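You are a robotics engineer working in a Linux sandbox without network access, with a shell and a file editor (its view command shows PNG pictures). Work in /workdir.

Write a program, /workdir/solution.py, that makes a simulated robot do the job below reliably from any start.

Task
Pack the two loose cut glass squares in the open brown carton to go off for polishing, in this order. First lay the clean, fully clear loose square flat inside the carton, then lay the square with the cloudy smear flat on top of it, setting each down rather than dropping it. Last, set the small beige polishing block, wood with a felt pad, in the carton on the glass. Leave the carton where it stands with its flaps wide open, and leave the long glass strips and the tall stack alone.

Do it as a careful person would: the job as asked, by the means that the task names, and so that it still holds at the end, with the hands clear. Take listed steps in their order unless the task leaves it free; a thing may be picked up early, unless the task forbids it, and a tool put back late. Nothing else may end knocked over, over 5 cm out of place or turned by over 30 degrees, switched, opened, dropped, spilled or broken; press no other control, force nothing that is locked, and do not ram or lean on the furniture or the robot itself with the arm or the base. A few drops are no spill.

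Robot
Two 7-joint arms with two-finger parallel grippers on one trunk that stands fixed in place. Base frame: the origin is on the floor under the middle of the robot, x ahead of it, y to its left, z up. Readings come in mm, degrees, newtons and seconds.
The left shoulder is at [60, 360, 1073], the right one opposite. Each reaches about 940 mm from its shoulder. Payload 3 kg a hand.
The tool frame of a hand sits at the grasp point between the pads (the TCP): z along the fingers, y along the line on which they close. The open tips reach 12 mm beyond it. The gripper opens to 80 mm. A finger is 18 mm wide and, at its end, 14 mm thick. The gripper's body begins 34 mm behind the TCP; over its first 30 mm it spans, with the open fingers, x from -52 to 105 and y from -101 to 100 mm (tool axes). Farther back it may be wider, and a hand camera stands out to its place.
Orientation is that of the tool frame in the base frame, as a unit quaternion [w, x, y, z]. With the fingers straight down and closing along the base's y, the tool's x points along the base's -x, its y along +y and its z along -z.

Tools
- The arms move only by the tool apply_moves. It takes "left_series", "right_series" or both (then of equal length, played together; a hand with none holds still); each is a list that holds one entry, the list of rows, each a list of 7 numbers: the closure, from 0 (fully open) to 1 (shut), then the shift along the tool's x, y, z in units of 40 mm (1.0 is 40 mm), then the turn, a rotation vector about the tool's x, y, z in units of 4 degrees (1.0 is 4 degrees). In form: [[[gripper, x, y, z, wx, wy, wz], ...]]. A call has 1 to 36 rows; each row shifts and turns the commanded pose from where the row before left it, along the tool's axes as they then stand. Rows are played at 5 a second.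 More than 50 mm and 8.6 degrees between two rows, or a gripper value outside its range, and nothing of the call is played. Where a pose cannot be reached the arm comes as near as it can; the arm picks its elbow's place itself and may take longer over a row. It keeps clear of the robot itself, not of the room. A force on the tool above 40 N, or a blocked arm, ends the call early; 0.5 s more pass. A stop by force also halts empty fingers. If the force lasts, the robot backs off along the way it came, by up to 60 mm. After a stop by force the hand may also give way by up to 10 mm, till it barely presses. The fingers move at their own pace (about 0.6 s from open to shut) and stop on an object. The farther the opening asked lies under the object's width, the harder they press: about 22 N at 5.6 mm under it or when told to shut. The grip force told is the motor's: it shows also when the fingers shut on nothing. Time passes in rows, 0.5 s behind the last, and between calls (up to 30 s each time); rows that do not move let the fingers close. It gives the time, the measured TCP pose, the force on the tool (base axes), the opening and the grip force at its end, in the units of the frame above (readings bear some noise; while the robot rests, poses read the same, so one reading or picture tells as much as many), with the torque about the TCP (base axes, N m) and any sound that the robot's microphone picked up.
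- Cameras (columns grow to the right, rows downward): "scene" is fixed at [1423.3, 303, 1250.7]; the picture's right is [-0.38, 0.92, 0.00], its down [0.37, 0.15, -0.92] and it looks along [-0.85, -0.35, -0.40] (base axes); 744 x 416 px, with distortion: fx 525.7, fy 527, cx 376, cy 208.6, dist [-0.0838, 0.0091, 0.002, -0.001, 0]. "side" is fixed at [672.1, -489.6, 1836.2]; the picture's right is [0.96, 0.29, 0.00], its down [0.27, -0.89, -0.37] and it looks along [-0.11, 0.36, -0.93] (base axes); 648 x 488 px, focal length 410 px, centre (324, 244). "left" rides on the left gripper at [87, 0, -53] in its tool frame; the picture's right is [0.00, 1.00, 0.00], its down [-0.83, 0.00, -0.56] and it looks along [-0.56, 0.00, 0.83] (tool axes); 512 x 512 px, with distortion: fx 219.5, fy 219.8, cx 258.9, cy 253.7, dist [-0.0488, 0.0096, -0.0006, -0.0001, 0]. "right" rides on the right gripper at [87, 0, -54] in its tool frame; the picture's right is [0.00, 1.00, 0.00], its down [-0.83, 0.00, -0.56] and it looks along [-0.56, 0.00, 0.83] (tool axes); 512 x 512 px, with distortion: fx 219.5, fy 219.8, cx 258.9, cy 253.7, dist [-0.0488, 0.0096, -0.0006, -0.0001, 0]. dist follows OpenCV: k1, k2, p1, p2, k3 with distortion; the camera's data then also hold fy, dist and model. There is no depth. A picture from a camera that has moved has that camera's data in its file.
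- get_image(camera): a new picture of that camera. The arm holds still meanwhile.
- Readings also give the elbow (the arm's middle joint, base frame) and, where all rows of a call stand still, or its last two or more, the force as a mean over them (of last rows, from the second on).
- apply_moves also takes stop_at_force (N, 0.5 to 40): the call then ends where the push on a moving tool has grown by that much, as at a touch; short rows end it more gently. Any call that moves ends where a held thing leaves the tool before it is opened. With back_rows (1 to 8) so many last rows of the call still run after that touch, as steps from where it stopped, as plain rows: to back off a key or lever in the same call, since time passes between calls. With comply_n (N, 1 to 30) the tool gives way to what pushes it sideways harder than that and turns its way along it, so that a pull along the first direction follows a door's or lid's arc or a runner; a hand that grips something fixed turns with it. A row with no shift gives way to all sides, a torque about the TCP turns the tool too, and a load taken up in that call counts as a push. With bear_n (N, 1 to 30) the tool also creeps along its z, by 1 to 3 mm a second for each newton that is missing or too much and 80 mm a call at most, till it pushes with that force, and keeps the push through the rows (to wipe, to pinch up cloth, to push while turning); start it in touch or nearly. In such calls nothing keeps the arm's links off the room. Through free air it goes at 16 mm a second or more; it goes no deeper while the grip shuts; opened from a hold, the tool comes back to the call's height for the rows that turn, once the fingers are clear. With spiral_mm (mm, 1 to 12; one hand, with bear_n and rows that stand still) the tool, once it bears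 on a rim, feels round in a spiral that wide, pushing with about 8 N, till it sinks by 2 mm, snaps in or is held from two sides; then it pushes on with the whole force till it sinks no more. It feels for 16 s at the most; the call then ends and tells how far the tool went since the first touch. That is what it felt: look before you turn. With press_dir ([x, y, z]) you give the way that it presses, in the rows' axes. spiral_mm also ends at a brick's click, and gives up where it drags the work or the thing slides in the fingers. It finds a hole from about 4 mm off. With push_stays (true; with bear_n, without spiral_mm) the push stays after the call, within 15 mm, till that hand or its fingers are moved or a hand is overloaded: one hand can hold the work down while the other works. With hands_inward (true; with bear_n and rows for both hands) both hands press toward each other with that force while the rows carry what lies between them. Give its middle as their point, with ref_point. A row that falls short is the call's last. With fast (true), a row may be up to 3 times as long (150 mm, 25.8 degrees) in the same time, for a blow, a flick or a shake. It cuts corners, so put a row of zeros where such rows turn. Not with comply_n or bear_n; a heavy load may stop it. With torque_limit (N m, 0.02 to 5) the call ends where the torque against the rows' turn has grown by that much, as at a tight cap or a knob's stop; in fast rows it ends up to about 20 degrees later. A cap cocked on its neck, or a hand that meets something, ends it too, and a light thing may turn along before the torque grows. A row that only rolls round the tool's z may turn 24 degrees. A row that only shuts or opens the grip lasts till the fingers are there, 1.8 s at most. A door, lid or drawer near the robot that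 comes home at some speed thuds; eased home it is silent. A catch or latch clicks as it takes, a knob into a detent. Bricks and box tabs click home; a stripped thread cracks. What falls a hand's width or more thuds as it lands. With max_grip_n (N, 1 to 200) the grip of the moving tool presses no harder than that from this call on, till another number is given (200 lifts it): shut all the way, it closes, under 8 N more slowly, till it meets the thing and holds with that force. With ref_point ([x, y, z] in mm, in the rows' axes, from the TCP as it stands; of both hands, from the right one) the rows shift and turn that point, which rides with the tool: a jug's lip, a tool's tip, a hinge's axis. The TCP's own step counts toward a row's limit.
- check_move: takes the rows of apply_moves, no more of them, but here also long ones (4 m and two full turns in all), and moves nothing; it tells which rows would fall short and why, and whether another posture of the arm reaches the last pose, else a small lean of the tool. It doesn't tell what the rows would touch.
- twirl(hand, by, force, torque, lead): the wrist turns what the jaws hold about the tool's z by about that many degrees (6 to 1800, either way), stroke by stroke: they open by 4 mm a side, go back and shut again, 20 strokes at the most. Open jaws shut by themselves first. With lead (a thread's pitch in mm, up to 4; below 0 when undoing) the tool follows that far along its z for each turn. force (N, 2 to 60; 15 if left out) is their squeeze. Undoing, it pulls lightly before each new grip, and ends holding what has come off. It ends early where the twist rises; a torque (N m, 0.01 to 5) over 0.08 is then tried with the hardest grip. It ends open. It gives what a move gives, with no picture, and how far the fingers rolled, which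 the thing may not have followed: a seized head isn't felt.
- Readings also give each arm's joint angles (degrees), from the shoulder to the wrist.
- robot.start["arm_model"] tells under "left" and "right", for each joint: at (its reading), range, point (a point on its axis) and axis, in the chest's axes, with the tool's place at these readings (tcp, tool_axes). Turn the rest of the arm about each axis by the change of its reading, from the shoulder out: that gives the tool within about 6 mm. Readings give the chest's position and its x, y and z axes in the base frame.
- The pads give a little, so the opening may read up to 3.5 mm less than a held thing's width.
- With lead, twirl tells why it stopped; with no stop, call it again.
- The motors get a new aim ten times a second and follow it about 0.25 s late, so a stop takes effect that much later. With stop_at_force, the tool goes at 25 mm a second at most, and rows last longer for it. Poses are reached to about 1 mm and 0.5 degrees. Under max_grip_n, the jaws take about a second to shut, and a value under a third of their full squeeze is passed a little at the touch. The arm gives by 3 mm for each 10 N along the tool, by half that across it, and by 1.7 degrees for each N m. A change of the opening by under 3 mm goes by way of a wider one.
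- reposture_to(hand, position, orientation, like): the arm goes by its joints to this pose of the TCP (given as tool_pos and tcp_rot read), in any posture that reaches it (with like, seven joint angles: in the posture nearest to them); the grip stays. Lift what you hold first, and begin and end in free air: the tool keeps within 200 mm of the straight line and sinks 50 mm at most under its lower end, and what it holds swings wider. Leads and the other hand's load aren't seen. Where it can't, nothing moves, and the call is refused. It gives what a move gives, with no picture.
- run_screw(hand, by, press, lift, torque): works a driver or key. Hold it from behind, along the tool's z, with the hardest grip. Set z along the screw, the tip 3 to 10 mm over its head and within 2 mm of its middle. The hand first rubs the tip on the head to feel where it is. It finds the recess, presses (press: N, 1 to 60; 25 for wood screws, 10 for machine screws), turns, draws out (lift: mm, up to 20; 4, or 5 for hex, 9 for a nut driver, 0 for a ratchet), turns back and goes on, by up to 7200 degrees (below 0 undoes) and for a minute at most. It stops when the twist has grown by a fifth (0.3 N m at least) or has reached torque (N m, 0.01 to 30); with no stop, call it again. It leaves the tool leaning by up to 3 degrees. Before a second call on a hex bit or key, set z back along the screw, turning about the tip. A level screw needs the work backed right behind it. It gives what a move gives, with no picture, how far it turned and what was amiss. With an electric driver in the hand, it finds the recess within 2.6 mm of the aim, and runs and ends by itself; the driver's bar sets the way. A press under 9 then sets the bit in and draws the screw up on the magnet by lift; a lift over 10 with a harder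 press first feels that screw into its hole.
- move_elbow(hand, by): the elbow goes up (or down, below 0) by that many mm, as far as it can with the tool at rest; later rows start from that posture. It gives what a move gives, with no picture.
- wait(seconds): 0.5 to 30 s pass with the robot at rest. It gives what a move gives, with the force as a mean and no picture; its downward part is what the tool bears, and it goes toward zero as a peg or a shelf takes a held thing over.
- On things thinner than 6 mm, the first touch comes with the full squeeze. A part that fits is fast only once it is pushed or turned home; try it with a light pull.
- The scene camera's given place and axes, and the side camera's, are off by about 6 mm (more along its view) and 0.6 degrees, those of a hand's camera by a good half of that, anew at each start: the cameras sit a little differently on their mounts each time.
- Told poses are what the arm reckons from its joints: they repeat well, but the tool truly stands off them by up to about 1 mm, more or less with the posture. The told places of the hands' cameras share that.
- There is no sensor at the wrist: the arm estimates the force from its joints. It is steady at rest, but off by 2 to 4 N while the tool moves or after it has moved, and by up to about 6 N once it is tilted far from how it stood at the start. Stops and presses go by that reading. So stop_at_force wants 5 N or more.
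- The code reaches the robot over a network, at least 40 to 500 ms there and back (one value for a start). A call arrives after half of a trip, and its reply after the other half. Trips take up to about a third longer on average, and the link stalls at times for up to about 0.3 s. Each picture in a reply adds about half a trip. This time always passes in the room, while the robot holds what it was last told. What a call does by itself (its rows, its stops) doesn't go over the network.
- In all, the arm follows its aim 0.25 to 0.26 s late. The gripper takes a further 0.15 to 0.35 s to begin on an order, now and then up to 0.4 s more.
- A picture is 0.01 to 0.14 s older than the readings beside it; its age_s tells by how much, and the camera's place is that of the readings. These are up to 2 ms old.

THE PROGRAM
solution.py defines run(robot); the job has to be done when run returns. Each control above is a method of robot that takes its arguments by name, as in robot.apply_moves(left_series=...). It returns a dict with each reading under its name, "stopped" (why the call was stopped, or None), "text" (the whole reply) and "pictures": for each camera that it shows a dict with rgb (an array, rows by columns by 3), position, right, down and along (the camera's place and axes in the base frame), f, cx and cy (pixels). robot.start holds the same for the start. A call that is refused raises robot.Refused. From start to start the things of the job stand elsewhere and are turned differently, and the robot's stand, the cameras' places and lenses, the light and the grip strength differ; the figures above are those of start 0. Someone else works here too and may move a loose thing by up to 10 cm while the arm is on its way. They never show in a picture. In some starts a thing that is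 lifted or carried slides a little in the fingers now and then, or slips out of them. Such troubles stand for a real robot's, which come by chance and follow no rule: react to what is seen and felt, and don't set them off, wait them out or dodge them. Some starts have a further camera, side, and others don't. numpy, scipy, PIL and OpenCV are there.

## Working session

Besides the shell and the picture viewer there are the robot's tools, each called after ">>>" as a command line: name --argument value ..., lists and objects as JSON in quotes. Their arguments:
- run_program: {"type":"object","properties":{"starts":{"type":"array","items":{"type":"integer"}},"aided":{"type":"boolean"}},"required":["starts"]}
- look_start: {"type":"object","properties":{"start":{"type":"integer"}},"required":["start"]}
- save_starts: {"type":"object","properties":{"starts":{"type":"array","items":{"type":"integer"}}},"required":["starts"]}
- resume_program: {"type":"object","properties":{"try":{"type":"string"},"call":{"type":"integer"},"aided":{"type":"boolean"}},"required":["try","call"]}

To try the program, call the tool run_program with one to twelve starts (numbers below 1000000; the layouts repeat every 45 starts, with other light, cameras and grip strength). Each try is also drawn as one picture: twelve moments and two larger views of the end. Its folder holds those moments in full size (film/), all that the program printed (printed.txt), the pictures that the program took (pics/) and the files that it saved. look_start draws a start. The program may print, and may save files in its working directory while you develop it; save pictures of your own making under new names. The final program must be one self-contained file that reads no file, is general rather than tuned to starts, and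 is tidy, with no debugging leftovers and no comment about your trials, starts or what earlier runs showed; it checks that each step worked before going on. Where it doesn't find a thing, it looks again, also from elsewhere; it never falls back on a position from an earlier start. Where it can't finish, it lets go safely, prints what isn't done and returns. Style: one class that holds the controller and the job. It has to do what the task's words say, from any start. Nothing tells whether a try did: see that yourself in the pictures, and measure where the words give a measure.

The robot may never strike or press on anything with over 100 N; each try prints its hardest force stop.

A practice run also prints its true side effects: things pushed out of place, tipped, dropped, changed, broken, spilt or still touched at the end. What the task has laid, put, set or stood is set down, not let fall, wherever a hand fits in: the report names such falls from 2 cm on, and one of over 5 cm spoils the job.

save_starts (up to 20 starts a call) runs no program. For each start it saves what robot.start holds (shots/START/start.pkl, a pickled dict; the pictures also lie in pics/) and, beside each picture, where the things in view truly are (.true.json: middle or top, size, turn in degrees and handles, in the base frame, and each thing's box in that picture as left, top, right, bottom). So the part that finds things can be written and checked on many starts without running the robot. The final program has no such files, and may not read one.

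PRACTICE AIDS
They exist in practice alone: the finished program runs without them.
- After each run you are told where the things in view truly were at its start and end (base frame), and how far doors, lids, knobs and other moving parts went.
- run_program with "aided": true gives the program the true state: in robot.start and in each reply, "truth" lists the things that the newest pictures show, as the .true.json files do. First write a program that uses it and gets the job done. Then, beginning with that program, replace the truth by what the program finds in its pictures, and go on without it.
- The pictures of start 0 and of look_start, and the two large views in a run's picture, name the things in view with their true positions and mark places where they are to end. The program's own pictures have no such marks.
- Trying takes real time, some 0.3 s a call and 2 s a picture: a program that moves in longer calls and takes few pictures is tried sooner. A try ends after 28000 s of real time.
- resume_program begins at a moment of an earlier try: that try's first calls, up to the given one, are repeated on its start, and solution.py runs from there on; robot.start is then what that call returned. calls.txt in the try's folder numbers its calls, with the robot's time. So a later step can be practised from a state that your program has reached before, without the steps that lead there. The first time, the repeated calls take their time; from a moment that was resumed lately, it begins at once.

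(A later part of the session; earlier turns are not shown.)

```bash
cd /workdir && cp solution.py sol_v048.py && cat src/a_head.py src/b_ctl.py
```

```text
"""Packs the clear glass square, the smeared one and the polishing block into the open carton.

A square is too wide to span and too thin to pick off the table. So the right hand slides it
till it overhangs the table's edge, and the left hand pinches it there, stands it in the carton
against an end wall and lowers its upper edge on one finger. Lengths are in mm, angles in degrees.
A spot is (x, y, yaw) on the table, a pose is (position, axes), a box is (centre, axes, half sizes).
"""
from contextlib import suppress
from itertools import combinations, product

import cv2
import numpy as np
from scipy import ndimage
from scipy.optimize import least_squares
from scipy.spatial.transform import Rotation

HANDS = {'left': 1, 'right': -1}
ORDER = ('clear square', 'smeared square', 'block')
X, Y, Z = np.eye(3)
DOWN = np.diag([-1.0, 1.0, -1.0])
LEVEL = np.column_stack([Y, Z, X])      # fingers ahead, closing vertically, camera on the left

CORNERS = np.array(list(product((-1.0, 1.0), repeat=3)))
AREA = (380.0, 1120.0, -760.0, 760.0)   # what the arms can reach: x from, x to, y from, y to

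SIDE, PANE = 109.0, 5.0                 # a glass square
BLOCK = np.array([90.0, 55.0, 30.0])
CARTON = np.array([150.0, 134.0, 70.0])
STACK = np.array([112.0, 112.0, 176.0])
WALL, FLOOR, FLAP, FLAP_RISE = 5.0, 4.0, 66.5, 30.0

SPREAD = 22.0                           # the opening of fingers that slide a square
TIP = 12.0                              # the finger tips beyond the TCP
GAZE = np.array([-0.29, 0.0, 0.96])     # where a hand's camera has the freest view, in tool axes
FLANGE, WRIST, REACH = 207.0, 88.0, 714.0
ROLL_RANGE = (-201.0, 111.0)
PINCH_YAW = -10.0
PINCH_POSTURE = np.array([66.0, 30.0, 8.0, 122.0, -120.0, 79.0, 64.0])
OVERLOOKS = {'right': [(616, -197, 4, -50), (557, -300, 4, 0), (616, -453, 4, 50)],    # from the chest, and yaw
             'left': [(736, 197, 74, 50), (647, 330, 74, 0), (736, 463, 74, -50)]}


def turn(axis, degrees):
    """Rotation matrices about an axis, for one angle or an array of them."""
    vectors = np.radians(np.asarray(degrees, float))[..., None] * axis
    return Rotation.from_rotvec(vectors.reshape(-1, 3)).as_matrix().reshape(vectors.shape + (3,))


def apply(axes, vector):
    return np.einsum('...ij,...j->...i', axes, vector)


def vec(*parts):
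    return np.stack(np.broadcast_arrays(*parts), -1).astype(float)


def norm(vector):
    return np.linalg.norm(vector, axis=-1)


def wrap(degrees, period=360.0):
    return (degrees + period / 2) % period - period / 2


def heading(vector):
    return np.degrees(np.arctan2(vector[..., 1], vector[..., 0]))


def excess(value, limit):
    return np.maximum(0.0, value - limit)


def grid(area, step, height):
    return vec(np.arange(*area[:2], step)[:, None], np.arange(*area[2:], step), height)


def summit(three):
    """Where the parabola through three values peaks, from the middle one."""
    return (three[0] - three[2]) / (2 * (three[0] - 2 * three[1] + three[2]) - 1e-9)


def box(centre, size, axes=np.eye(3)):
    return np.asarray(centre, float), axes, np.asarray(size, float) / 2


def separation(first, second):
    """The widest gap between two boxes along a separating axis; below zero where they overlap."""
    (centre_a, axes_a, a), (centre_b, axes_b, b) = first, second
    R = np.swapaxes(axes_a, -1, -2) @ axes_b
    t = np.einsum('...ji,...j->...i', axes_a, centre_b - centre_a)
    A, n, m = np.abs(R), [1, 2, 0], [2, 0, 1]
    faces = np.maximum(np.abs(t) - a - A @ b, np.abs(np.einsum('...ij,...i->...j', R, t)) - b - a @ A)
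    edges = (np.abs(t[..., m, None] * R[..., n, :] - t[..., n, None] * R[..., m, :])
             - a[n, None] * A[..., m, :] - a[m, None] * A[..., n, :] - b[n] * A[..., m] - b[m] * A[..., n] - 1e-3)
    return np.maximum(faces.max(-1), (edges / np.sqrt(np.maximum(1 - R * R, 1e-8))).max((-1, -2)))


def clearance(position, axes, parts, obstacles):
    """The least gap, up to 25 mm, between obstacles and boxes that ride with an array of poses."""
    least = np.full(position.shape[:-1], 25.0)
    for offset, attitude, half in parts:
        centre, attitude = position + apply(axes, offset), axes @ attitude
        for other in obstacles:
            near = norm(excess(np.abs((centre - other[0]) @ other[1]), other[2])) - norm(half) < least
            if near.any():
                least[near] = np.minimum(least[near], separation((centre[near], attitude[near], half), other))
    return least


def probes(parts, reaches):
    """Points just inside and just outside the edges of boxes."""
    inside, outside = [], []
    for (centre, axes, half), reach, axis in product(parts, reaches, np.eye(3, dtype=bool)):
        if half[axis] > 2:
            signs = CORNERS[CORNERS[:, axis][:, 0] > 0] * ~axis
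            edges = (signs + np.linspace(-0.85, 0.85, 6)[:, None, None] * axis) * half
            inside.append(centre + (edges - signs * np.minimum(reach, half)) @ axes.T)
            outside.append(centre + (edges + signs * np.minimum(reach, half)) @ axes.T)
    return np.reshape(inside, (-1, 3)), np.reshape(outside, (-1, 3))


def carton_shape(thickness=2.0):
    """The carton's body and its two flaps, from the middle of its base."""
    parts = [box([0, 0, CARTON[2] / 2], CARTON)]
    for s in (1, -1):
        flap = turn(X, s * FLAP_RISE)
        parts.append(box([0, s * CARTON[1] / 2, CARTON[2]] + flap @ [0, s * FLAP / 2, 0], [CARTON[0], FLAP, thickness], flap))
    return parts


def square_grip(roll, lean, offset, bite):
    """The pose of a hand, in a square's frame, that pinches its near edge at an offset and bite deep."""
    axes = turn(Z, lean) @ LEVEL @ turn(Z, roll)
    return vec(-SIDE / 2, offset, 0) + np.asarray(bite)[..., None] * axes[..., 2], axes


def hand_boxes(opening):
    """Palm, camera, wrist and fingers in the tool frame."""
    parts = [box([0, 0, -40.5], [44, 194, 13]), box([0, 0, -61], [54, 202, 28]), box([0, 0, -94], [64, 202, 38]),
             box([-36, 0, -64], [32, 32, 40]), box([92, 0, -62], [36, 36, 40]), box([60, 0, -92], [70, 24, 30]),
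             box([0, 0, -190], [88, 88, 154])]
    for s in (1, -1):
        parts += [box(vec(0, s * (opening / 2 + 7), 3.5), [18, 14, 17]),
                  box(vec(0, s * (opening / 2 + 14.5), -16.8), [20, 12, 20], turn(X, 33 * s)),
                  box(vec(0, s * (opening / 2 + 18), -28), [21, 15, 12])]
    return parts


WOOD = [box([0, 0, 17.5], [89, 54, 21])]


def minimise(cost, bounds, size=40, rounds=35):
    """Differential evolution over a cost that takes one array for each parameter."""
    random = np.random.default_rng(0)
    low, high = np.array(bounds, float).T
    pool = random.uniform(low, high, (5 * size, len(low)))
    costs = cost(*pool.T)
    keep = np.argsort(costs)[:size]
    pool, costs = pool[keep], costs[keep]
    for _ in range(rounds):
        a, b = random.integers(size, size=(2, size))
        leader = np.argsort(costs)[random.integers(size // 5, size=size)]
        trial = pool + random.uniform(0.4, 0.9, (size, 1)) * (pool[leader] - pool + pool[a] - pool[b])
        trial = np.clip(np.where(random.random(pool.shape) < 0.9, trial, pool), low, high)
        trial_costs = cost(*trial.T)
        better = trial_costs < costs
        pool[better], costs[better] = trial[better], trial_costs[better]
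    return costs.min(), pool[costs.argmin()]


class Packer:
    """The controller and the job. A step that did not work raises a RuntimeError."""

    def __init__(self, robot):
        self.robot = robot
        self.readings = dict(robot.start)
        self.opening = {'left': 80.0, 'right': 80.0}
        self.chest = np.array(robot.start['chest position'])
        self.shoulder = {'left': self.chest + [60, 360, 0], 'right': self.chest + [60, -360, 0]}
        self.mount = {}
        self.balance = {'left': np.ones(3), 'right': np.ones(3)}
        self.top = self.edge = self.carton = self.block = self.stack = None
        self.squares = {}
        self.fixtures = []
        self.packed = []
        self.end = 0
        self.laying_cost = 0
        self.rolls_tried = []
        self.way_back = []

    # ------------------------------------------------------------------ moving

    def pose(self, hand):
        w, x, y, z = self.readings[hand + '_tcp_rot']
        return np.array(self.readings[hand + '_tool_pos'], float), Rotation.from_quat([x, y, z, w]).as_matrix()

    def call(self, control, **arguments):
        try:
            reply = getattr(self.robot, control)(**arguments)
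        except self.robot.Refused as refusal:
            raise RuntimeError(f'{control} was refused: {refusal}')
        self.readings.update(reply)
        return reply

    def follow(self, hand, way, step=40.0, spin=7.0, rest=0, **options):
        """Goes through (position, axes, opening) points, None meaning unchanged. Tells whether a touch ended it."""
        position, axes = self.pose(hand)
        rows, poses = [], []
        for goal, goal_axes, opening in list(way) + [(None, None, None)] * rest:
            shift = np.zeros(3) if goal is None else goal - position
            twist = np.zeros(3) if goal_axes is None else Rotation.from_matrix(axes.T @ goal_axes).as_rotvec()
            self.opening[hand] = self.opening[hand] if opening is None else float(opening)
            count = max(1, int(np.ceil(max(norm(shift) / step, np.degrees(norm(twist)) / spin))))
            for _ in range(count):
                closure = 1 - self.opening[hand] / 80
                rows.append(np.r_[closure, shift @ axes / count / 40, np.degrees(twist / count / 4)].tolist())
                position, axes = position + shift / count, axes @ Rotation.from_rotvec(twist / count).as_matrix()
                poses.append((position, axes))
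        for first in range(0, len(rows), 36):
            stopped = self.call('apply_moves', **{hand + '_series': [rows[first:first + 36]]}, **options)['stopped']
            if stopped and 'stop_at_force' in options:
                return True
            if stopped:
                raise RuntimeError(f'the {hand} arm was {stopped}')
            (position, axes), (reached, attitude) = poses[:first + 36][-1], self.pose(hand)
            if norm(reached - position) > 15 or Rotation.from_matrix(attitude.T @ axes).magnitude() > 0.1:
                raise RuntimeError(f'the {hand} hand fell short of {position.round()}')
        return False

    def move(self, hand, position=None, axes=None, opening=None, **options):
        return self.follow(hand, [(position, axes, opening)], **options)

    def shift(self, hand, by, **options):
        return self.move(hand, self.pose(hand)[0] + by, **options)

    def reposture(self, hand, position, axes, like):
        x, y, z, w = Rotation.from_matrix(axes).as_quat().tolist()
        reply = self.call('reposture_to', hand=hand, position=position.tolist(), orientation=[w, x, y, z], like=list(like))
        if reply['stopped']:
            raise RuntimeError(f'the {hand} arm was {reply["stopped"]}')

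    def stretch(self, hand, position, axes, near=np.mean(ROLL_RANGE)):
        """How far the wrist must be from the shoulder for these poses, and the last joint's angle, coming from near."""
        offset = np.einsum('...ji,...j->...i', axes, self.shoulder[hand] - position) * [1, HANDS[hand], 1] + FLANGE * Z
        roll = np.clip(wrap(heading(offset) - near) + near, *ROLL_RANGE)
        return norm(offset - WRIST * apply(turn(Z, roll), X)), roll

    def drawn_in(self, hand, position, axes, slack):
        """Positions near these that are within reach, with some slack."""
        inward = (self.shoulder[hand] - position) * [1, 1, 0]
        too_far = excess(self.stretch(hand, position, axes)[0], REACH - slack)
        return position + inward * (1.1 * too_far / norm(inward))[..., None]

    def wound_yaw(self, hand, position, axes, last_joint=None):
        """A hand's yaw, counted on past a half turn as its last joint winds up."""
        last_joint = self.stretch(hand, position, axes)[1] if last_joint is None else last_joint
        yaw = HANDS[hand] * last_joint + heading(position - self.shoulder[hand])
        return yaw + wrap(heading(axes[:, 1]) - 90 - yaw)

    def swing(self, hand, position, axes, opening=None):
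        """Takes a hand high over the table to a pose, turning the way that its last joint allows."""
        height = self.chest[2] if self.top is None else self.top + (250 if hand == 'left' else 140)
        ends, way = [], []
        for point, attitude, last_joint in (*self.pose(hand), self.readings[hand + '_joint angles'][6]), (position, axes, None):
            yaw = self.wound_yaw(hand, point, attitude, last_joint)
            lean = Rotation.from_matrix(turn(Z, -yaw) @ attitude @ DOWN).as_rotvec()
            ends.append(np.r_[point[:2], max(point[2], height), yaw, lean])
        for stage in np.linspace(*ends, 2 + int(abs(ends[1][3] - ends[0][3]) / 25)):
            attitude = turn(Z, stage[3]) @ Rotation.from_rotvec(stage[4:]).as_matrix() @ DOWN
            way.append((self.drawn_in(hand, stage[:3], attitude, 30), attitude, None))
        self.follow(hand, way + [(position, axes, opening)], spin=8.4, rest=1)

    def park(self, hand):
        """Takes a hand to its own side, by its joints if the straight way is barred."""
        position = self.chest + [500, 365 * HANDS[hand] - 155, 20]
        try:
            self.swing(hand, position, DOWN, 80)
        except RuntimeError:
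            self.reposture(hand, position, DOWN, self.robot.start[hand + '_joint angles'])
```

```bash
cd /workdir && cat src/c_plan.py
```

```text
    # ------------------------------------------------------------------ planning

    def on_table(self, spot, size):
        return box([spot[0], spot[1], self.top + size[2] / 2], size, turn(Z, spot[2]))

    def carton_boxes(self, spot):
        """Walls and flaps."""
        base, axes = np.array([spot[0], spot[1], self.top]), turn(Z, spot[2])
        length, width, height = CARTON
        parts = []
        for s in (1, -1):
            flap = axes @ turn(X, s * FLAP_RISE)
            parts += [box(base + axes @ [s * (length - WALL) / 2, 0, height / 2], [WALL, width, height], axes),
                      box(base + axes @ [0, s * (width - WALL) / 2, height / 2], [length, WALL, height], axes),
                      box(base + axes @ [0, s * width / 2, height] + flap @ [0, s * FLAP / 2, 0],
                          [length + 1, FLAP + 1, 6], flap)]
        return parts

    def obstacles(self, with_block=True):
        table = box([self.edge + 1000, 0, self.top - 50], [2000, 3000, 100])
        block = [self.on_table(self.block, BLOCK)] if with_block else []
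        return [table] + self.carton_boxes(self.carton) + self.fixtures + block

    def laying_way(self, yaw, roll, lean, offset, bite, steep, slope, last, opening, short):
        """Hand poses and openings that bring a square into the carton and lay it down.

        The square's foot points along yaw and comes to stand against the far wall (or short of it),
        steep degrees from flat. The fingers hold its upper edge as in square_grip. They open, and the
        edge rides on the lower pad, whose pitch goes to slope, till the square is last degrees from
        flat. The first three poses are above the carton, just inside it and standing on its floor.
        """
        lean, offset, bite, steep, slope, last, opening, short = (
            np.asarray(value, float)[..., None] for value in (lean, offset, bite, steep, slope, last, opening, short))
        t = np.r_[0, 0, 0, np.linspace(0, 1, 9)]
        pinched = np.arange(len(t)) < 3
        rise, back, flatter = (np.r_[a, b, np.zeros(len(t) - 2)] for a, b in ((80, 30), (25, 10), (12, 0)))
        released = steep - np.degrees((opening - PANE) / 2 / SIDE)
        tilt = np.radians(np.where(pinched, steep - flatter, released + (last - released) * t))
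        pitch = turn(Y, steep - flatter + (slope - steep) * np.minimum(1, 1.6 * t))
        gap = np.where(pinched, PANE, opening)
        along_pad = -bite * np.maximum(0, 1 - 4 * t) + 9 * t ** 3
        foot = CARTON[0] / 2 - WALL - PANE * np.sin(tilt) - back - short * (1 - t)
        upper_edge = vec(foot - SIDE * np.cos(tilt), offset, rise + SIDE * np.sin(tilt))
        axes = pitch @ turn(Z, lean) @ LEVEL @ turn(Z, roll)
        position = upper_edge + pitch[..., 2] * gap[..., None] / 2 - axes[..., 2] * along_pad[..., None]
        floor = np.r_[self.carton[:2], self.top + FLOOR + PANE * len(self.packed)]
        return floor + position @ turn(Z, yaw).T, turn(Z, yaw) @ axes, gap

    def plan_laying(self, yaws, rolls, grip=None):
        """The cost and the parameters of laying_way that let the square go lowest, with the hand clear and in reach."""
        obstacles, plans = self.obstacles(), []
        bounds = [(-35, 35), (-38, 38), (5, 14)] if grip is None else [(value, value) for value in grip]
        bounds += [(45, 75), (45, 64), (20, 44), (14, 60), (0, 10)]
        for yaw, roll in product(yaws, rolls):
            def cost(*values):
                lean, offset, bite, steep, slope, last, opening, short = values
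                position, axes, gap = self.laying_way(yaw, roll, *values)
                room = clearance(position, axes, hand_boxes(gap), obstacles).min(-1)
                last_joint = self.stretch('left', position[:, 0], axes[:, 0])[1]
                stretch, _ = self.stretch('left', position, axes, last_joint[:, None])
                unwound = np.abs(last_joint + 45 + roll / 2)
                total = (last + 5 * excess(2.5, room) + 3 * excess(stretch.max(-1), REACH) + 0.5 * short
                         + 0.03 * excess(stretch.max(-1), 690) + 0.3 * excess(slope, 60) + 0.05 * np.abs(steep - 68)
                         + 0.02 * np.abs(opening - 45) + roll / 120 + 0.01 * excess(unwound, 60)
                         + 20 * (roll > 0) * (last_joint > -120))
                if grip is None:
                    held = square_grip(roll, lean, offset, bite)
                    palm = clearance(*held, hand_boxes(0)[:6], [box([0, 0, 0], [SIDE, SIDE, PANE])])
                    on_table = -apply(turn(Z, PINCH_YAW - lean), held[0])[:, 0] - TIP - 9
                    total += (0.05 * np.abs(lean) + 0.05 * np.abs(offset) + 0.3 * (14 - bite) + excess(6, palm)
                              + excess(18, on_table))
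                return total
            value, found = minimise(cost, bounds, rounds=45 if grip is None else 25)
            plans.append((value + 4 * self.rolls_tried.count(roll), value, (yaw, roll, *found)))
        _, value, best = min(plans)
        return value, dict(zip('yaw roll lean offset bite steep slope last opening short'.split(), best))

    def pinch_pose(self, spot, plan):
        """The left hand's pose that takes the square at this spot, from the side that is nearest to the planned one."""
        yaw = PINCH_YAW - plan['lean']
        attitude = turn(Z, yaw + wrap(spot[2] - yaw, 90))
        position, axes = square_grip(plan['roll'], plan['lean'], plan['offset'], plan['bite'])
        return np.r_[spot[:2], self.top + PANE / 2] + attitude @ position, attitude @ axes

    def pinch_room(self, spot, plan):
        """How far ahead of this spot a square could lie for the pinch, and how well the forearm would then clear the trunk."""
        position, axes = self.pinch_pose(spot, plan)
        spare = self.edge - position[0] - TIP * axes[0, 2] - 9 * abs(axes[0, 0]) - 8
        wrist = position + spare * X - (FLANGE + 50) * axes[:, 2] - self.chest
        return spare, wrist[1] + 1.1 * wrist[0] + 20

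    def plan_slide(self, name, plan):
        """Spots along which to slide a square next: first, turning on the move, to before the edge, then straight over it."""
        start = self.squares[name]
        others = [self.on_table(spot, [SIDE, SIDE, PANE]) for other, spot in self.squares.items() if other != name]
        twist = wrap(PINCH_YAW - plan['lean'] - start[2], 90)
        t = np.linspace(0, 1, 7)[:, None]

        def room_along(points, yaws):
            return clearance(vec(points[..., 0], points[..., 1], self.top + 20), turn(Z, yaws),
                             [box([0, 0, 0], [SIDE, SIDE, 140])], others + self.fixtures)

        spare, trunk_room = self.pinch_room(start, plan)
        limit = start[1] + 20 - self.pinch_room(start + twist * Z, plan)[1]
        if abs(twist) < 9 and -340 < start[1] < -105 and spare > -120 and trunk_room > 0:
            straight = start + t * X * (spare + 2 * np.sign(spare))
            room = room_along(straight, straight[:, 2])
            if -4 < spare < start[0] - self.edge - 8 and spare < 7:
                return None
            if room.min() > min(3, room[0] - 1):
                return straight

        def way(twist, via_x, via_y, gate_y):
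            via, gate = vec(via_x, via_y)[..., None, :], vec(self.edge + 80, gate_y)[..., None, :]
            points = np.concatenate([start[:2] + t * (via - start[:2]), via + t[1:] * (gate - via)], -2)
            run = np.cumsum(norm(np.diff(points, axis=-2, prepend=points[..., :1, :])), -1)
            return points, start[2] + twist * np.minimum(1, run / (0.9 * run[..., -1:] + 1e-6)), run

        plans = []
        for twist in (twist, twist - np.copysign(90, twist)):
            def cost(*where):
                points, yaws, run = way(twist, *where)
                room = room_along(points, yaws)
                exit_room = room_along(points[:, -1] - [62, 0], yaws[:, -1])
                inside = points[..., 0] - np.abs(turn(Z, yaws)[..., 0, :]).sum(-1) * SIDE / 2 - self.edge
                return (run[:, -1] + 30 * excess(np.minimum(20, room[:, :1] + 0.15 * run), room).max(-1)
                        + 10 * excess(np.minimum(10, inside[:, :1] + 0.7 * run), inside).max(-1) + 30 * excess(20, exit_room)
                        + 5 * excess(3 * abs(twist), run[:, -1]) + 0.5 * np.abs(where[2] + 200) + abs(twist)
                        + excess(-270, where[2]) + 8 * excess(limit, where[2]))
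            value, found = minimise(cost, [(self.edge + 80, self.edge + 260), (-480, -80), (-330, -115)], rounds=25)
            plans.append((value, np.column_stack(way(twist, *found)[:2])))
        return min(plans, key=lambda entry: entry[0])[1]

    def plan_touch(self, way):
        """Hand poses in which both finger tips draw a square along a way. Tips set on edge run more smoothly than flat ones."""
        attitudes = turn(Z, 1.12 * (way[:, 2] - way[-1, 2]))
        steps = np.diff(way, axis=0) * [1, 1, 0] + 1e-6
        obstacles = self.obstacles()

        def poses(yaw, pitch, ahead):
            axes = attitudes @ (turn(Z, yaw) @ turn(Y, pitch) @ DOWN)[..., None, :, :]
            touch = vec(way[:, 0], way[:, 1], self.top + PANE) + apply(attitudes, vec(ahead, 0, 0)[..., None, :])
            return touch - apply(axes, vec(-9 * np.sign(axes[..., 2, 0]), 0, TIP)), axes

        def cost(yaw, pitch, ahead):
            position, axes = poses(yaw, pitch, ahead)
            lengthwise = ((steps * axes[:, 1:, :, 1]).sum(-1) ** 2 / norm(steps)).sum(-1) / norm(steps).sum()
            stretch, last_joint = self.stretch('right', position, axes)
            return (5 * lengthwise + 0.03 * np.abs(yaw) + 0.4 * np.abs(pitch - 14) + 2 * excess(10, np.abs(pitch))
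                    + 0.2 * (10 - ahead) + 3 * excess(self.edge + 20, way[:, 0].min() + ahead)
                    + 3 * excess(stretch.max(-1), REACH - 8) + excess(np.abs(last_joint + 45).max(-1), 140)
                    + 3 * excess(12, clearance(position, axes, hand_boxes(SPREAD)[:7], obstacles).min(-1)))
        return poses(*minimise(cost, [(-130, 190), (-30, 40), (-25, 10)], 30, 30)[1])

    def carrying_way(self, stations, load, opening):
        """Hand poses through stations of a held thing's pose, each raised as far as it takes to stay clear.

        A station is (x, y, z, yaw, pitch); load is the thing's box in the tool frame.
        """
        offset, attitude, _ = load
        steps = [np.linspace(a, b, int(max(norm((b - a)[:3]) / 25, norm((b - a)[3:]) / 6)) + 2)[1:]
                 for a, b in zip(stations, stations[1:])]
        steps = np.concatenate(steps)
        axes = turn(Z, steps[:, 3]) @ turn(Y, steps[:, 4]) @ attitude.T
        index, rises = np.arange(len(steps)), np.arange(20)
        choices = np.repeat(axes[:, None], len(rises), 1)
        positions = self.drawn_in('left', (steps[:, :3] - axes @ offset)[:, None] + 10 * rises[:, None] * Z, choices, 4)
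        room = clearance(positions, choices, hand_boxes(opening) + [load], self.obstacles(with_block=opening == PANE))
        needed = np.where(room < 18, np.minimum(rises + 1, rises[-1]), 0).max(-1)
        rise = (needed - 2 * excess(np.abs(index - index[:, None]), 1)).max(-1).astype(int)
        return [(*pose, None) for pose in zip(positions[index, rise], axes)]

    def square_carry(self, plan):
        """Hand poses that take the pinched square from the table's edge to above the carton."""
        position, axes = self.pose('left')
        offset, attitude = square_grip(plan['roll'], plan['lean'], plan['offset'], plan['bite'])
        load = box(-offset @ attitude, [SIDE + 20, SIDE + 10, PANE], attitude.T)
        goal, goal_axes, _ = self.laying_way(**plan)
        yaw = self.stretch('left', goal[0], goal_axes[0])[1] + 90 + plan['roll'] + heading(goal[0] - self.shoulder['left'])
        yaw += wrap(plan['yaw'] - yaw)
        pitch = plan['steep'] - 12
        end = np.r_[goal[0] + goal_axes[0] @ load[0], yaw, pitch]
        lifted = np.r_[position + axes @ load[0] + 22 * Z, heading(axes @ attitude[0]), 0]
        tipped = lifted + [25, 0, 25, 0, 22]
        middle = np.r_[tipped[0] + 30, -60, self.top + 75, (2 * lifted[3] + yaw) / 3 if plan['roll'] else lifted[3], pitch]
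        return ([(position + rise * Z, axes, None) for rise in (0, 22)]
                + self.carrying_way([lifted, tipped, middle, end], load, PANE))

    def block_carry(self, plan, lift):
        """Hand poses that take the gripped block up a lift of hand poses, and on to above the carton."""
        offset, attitude = self.block_grip(*plan[:3])
        load = box(-offset @ attitude, BLOCK + 6, attitude.T)
        goal, goal_axes, *_ = self.setting_way(*plan)
        stations = [np.r_[position + axes @ load[0], self.wound_yaw('left', position, axes), tip]
                    for position, axes, tip in ((lift[0][-1], lift[1][-1], 0), (goal[-1], goal_axes[-1], plan[6]))]
        return ([(*pose, None) for pose in zip(*lift)] + self.carrying_way(stations, load, BLOCK[1])
                + [(goal[-1], goal_axes[-1], None)])

    def block_grip(self, along, depth, pitch):
        """The hand's pose in the block's frame."""
        return vec(along, 0, BLOCK[2] / 2 - depth), turn(Y, pitch) @ DOWN

    def picking_way(self, spot, grip, end):
        """Hand poses from the grip on the block upward; end (0 or 180) tells which way round it is taken."""
        axes = turn(Z, spot[..., 2] + end)
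        position = vec(spot[..., 0], spot[..., 1], self.top + BLOCK[2] / 2) + apply(axes, grip[0])
        position = position[..., None, :] + np.array([0, 30, 60, 100])[:, None] * Z
        return position, np.broadcast_to((axes @ grip[1])[..., None, :, :], position.shape + (3,))

    def picking_cost(self, spot, grip, end, margin=7):
        position, axes = self.picking_way(spot, grip, end)
        obstacles = self.obstacles(with_block=False)[1:]
        room = clearance(position, axes, hand_boxes(78), obstacles).min(-1)
        column = clearance(vec(spot[:, 0], spot[:, 1], self.top + 80), turn(Z, spot[:, 2]),
                           [box([0, 0, 0], [BLOCK[0], BLOCK[1], 100])], obstacles)
        stretch, last_joint = self.stretch('left', position[..., :2, :], axes[..., :2, :, :])
        return (3 * excess(margin, np.minimum(room, column)) + 3 * excess(stretch.max(-1), REACH + 5 - margin)
                + 0.1 * excess(np.abs(last_joint[..., 0] + 45), 120))

    def setting_way(self, along, depth, pitch, ahead, aside, yaw, tip, rock, back_x, back_y):
        """Hand poses from the block touching the glass upward, the block's poses there, and how far it then settles."""
        carton = turn(Z, self.carton[2] + self.end)
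        attitude = carton @ turn(Z, yaw) @ turn(Y, tip) @ turn(X, rock)
        height = np.abs(attitude[..., 2, :]) @ BLOCK / 2
        centre = np.r_[self.carton[:2], self.top + FLOOR + 2 * PANE] + apply(carton, vec(ahead, aside, height))
        centre = centre[..., None, :] + np.array([0, 0.3, 0.6, 1])[:, None] * vec(back_x, back_y, 80)[..., None, :]
        attitude = np.broadcast_to(attitude[..., None, :, :], centre.shape + (3,))
        offset, axes = self.block_grip(along, depth, pitch)
        return (centre + apply(attitude, offset[..., None, :]), attitude @ axes[..., None, :, :],
                centre, attitude, height - BLOCK[2] / 2)

    def plan_setting(self, spot=None, grip=None):
        """The parameters of setting_way that leave the block least to settle. With spot, it must be pickable there."""
        obstacles = self.obstacles(with_block=False) + [self.on_table(self.carton, [140, 124, FLOOR + 2 * PANE])]

        def cost(*values):
            along, depth, pitch, ahead, aside, _, _, rock, back_x, back_y = values
            position, axes, centre, attitude, settle = self.setting_way(*values)
            room = np.minimum(clearance(position, axes, hand_boxes(BLOCK[1] + 9), obstacles),
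                              clearance(centre, attitude, [box([0, 0, 0], BLOCK)], obstacles[1:-1]) - 1.5).min(-1)
            stretch, last_joint = self.stretch('left', position, axes)
            offset, grip_axes = self.block_grip(along, depth, pitch)
            palm = clearance(offset, grip_axes, hand_boxes(0)[:5], [box([0, 0, 0], BLOCK), box(-59 * Z, [600, 600, 100])])
            total = (settle + 5 * excess(3, np.minimum(room, palm)) + 3 * excess(stretch.max(-1), REACH)
                     + 0.03 * excess(stretch.max(-1), 690) + 1.2 * excess(8, depth) + 0.03 * np.abs(pitch)
                     + 0.1 * np.abs(along) + 0.2 * np.abs(rock) + 0.03 * np.hypot(ahead - 8, aside)
                     + 0.02 * np.hypot(back_x, back_y) + 0.02 * excess(np.abs(last_joint[:, 0] + 45), 100))
            if spot is not None:
                total += np.minimum(*(self.picking_cost(np.tile(spot, (len(along), 1)), (offset, grip_axes), end)
                                      for end in (0, 180)))
            return total

        held = [(-32, 32), (1, 12), (-35, 50)] if grip is None else [(value, value) for value in grip]
        rest = [(-32, 32), (-12, 12), (-50, 20), (-40, 40)]
        return min((minimise(cost, held + [(-18, 30), (-25, 25), (yaw - 35, yaw + 35)] + rest, 50, 80)
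                    for yaw in range(30, 360, 60)), key=lambda entry: entry[0])

    def plan_block_slide(self, grip):
        """Hand positions, attitude and opening with which to draw the block to where this grip can take it.

        Both finger tips press on it; where there is no room for that, one finger of the open, tilted hand does.
        """
        obstacles = self.obstacles(with_block=False)
        centre, attitude, _ = self.on_table(self.block, BLOCK)
        t = np.linspace(0, 1, 7)[:, None]

        def way(opening, along, across, yaw, pitch, roll, via_x, via_y, end_x, end_y):
            via, end = vec(via_x, via_y, 0)[..., None, :], vec(end_x, end_y, 0)[..., None, :]
            shifts = np.concatenate([t * via, via + t[1:] * end], -2)
            axes = turn(Z, yaw) @ turn(X, roll) @ turn(Y, pitch) @ DOWN
            lowest = -np.tanh(40 * axes[..., 2, :]) * vec(9, opening / 2 + 14, TIP)
            position = centre + apply(attitude, vec(along, across, BLOCK[2] / 2)) - apply(axes, lowest)
            return position[..., None, :] + shifts, axes, shifts

        def cost(opening, along, across, yaw, pitch, roll, *legs):
            position, axes, shifts = way(opening, along, across, yaw, pitch, roll, *legs)
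            position = np.concatenate([position, position[:, :1] + 50 * Z], 1)
            axes = np.broadcast_to(axes[:, None], position.shape + (3,))
            room = clearance(position, axes, hand_boxes(opening[0]), obstacles)
            lane = clearance(centre + shifts, np.broadcast_to(attitude, shifts.shape + (3,)),
                             [box([0, 0, 0], BLOCK)], obstacles[1:])
            stretch, last_joint = self.stretch('left', position, axes)
            picking = np.minimum(*(self.picking_cost(self.block + shifts[:, -1], grip, end, 18) for end in (0, 180)))
            return (0.3 * picking + 3 * excess(6, room.min(-1)) + 0.3 * excess(20, room).mean(-1)
                    + 3 * excess(np.minimum(20, lane[:, :1] + 0.2 * norm(shifts)), lane).max(-1)
                    + 3 * excess(stretch.max(-1), REACH) + excess(self.edge + 80, centre[0] + shifts[..., 0]).max(-1)
                    + 0.02 * (np.hypot(*legs[:2]) + np.hypot(*legs[2:])) + 0.05 * np.hypot(pitch, roll)
                    + 0.1 * np.hypot(along, across) + opening / 20 + 0.02 * excess(np.abs(last_joint[:, 0] + 45), 80))

        touches, plans = [], []
        for opening, rolls, across in ((10, (0, 0), (0, 0)), (80, (4, 35), (-14, 14)), (80, (-35, -4), (-14, 14))):
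            for yaw in (0, 90, 180, 270):
                bounds = np.array([(opening,) * 2, (-33, 33), across, (yaw - 50, yaw + 50), (-45, 50), rolls])
                touches.append((*minimise(cost, [*bounds] + [(0, 0)] * 4, 30, 30), bounds))
        for _, found, bounds in sorted(touches, key=lambda entry: entry[0])[:4]:
            near = np.clip(found[:6, None] + [-8, 8], bounds[:, :1], bounds[:, 1:])
            plans.append(minimise(cost, [*near] + [(-200, 60), (-180, 180)] * 2, 50, 60))
        value, found = min(plans, key=lambda entry: entry[0])
        position, axes, _ = way(*found)
        return position[::6], axes, found[0]
```

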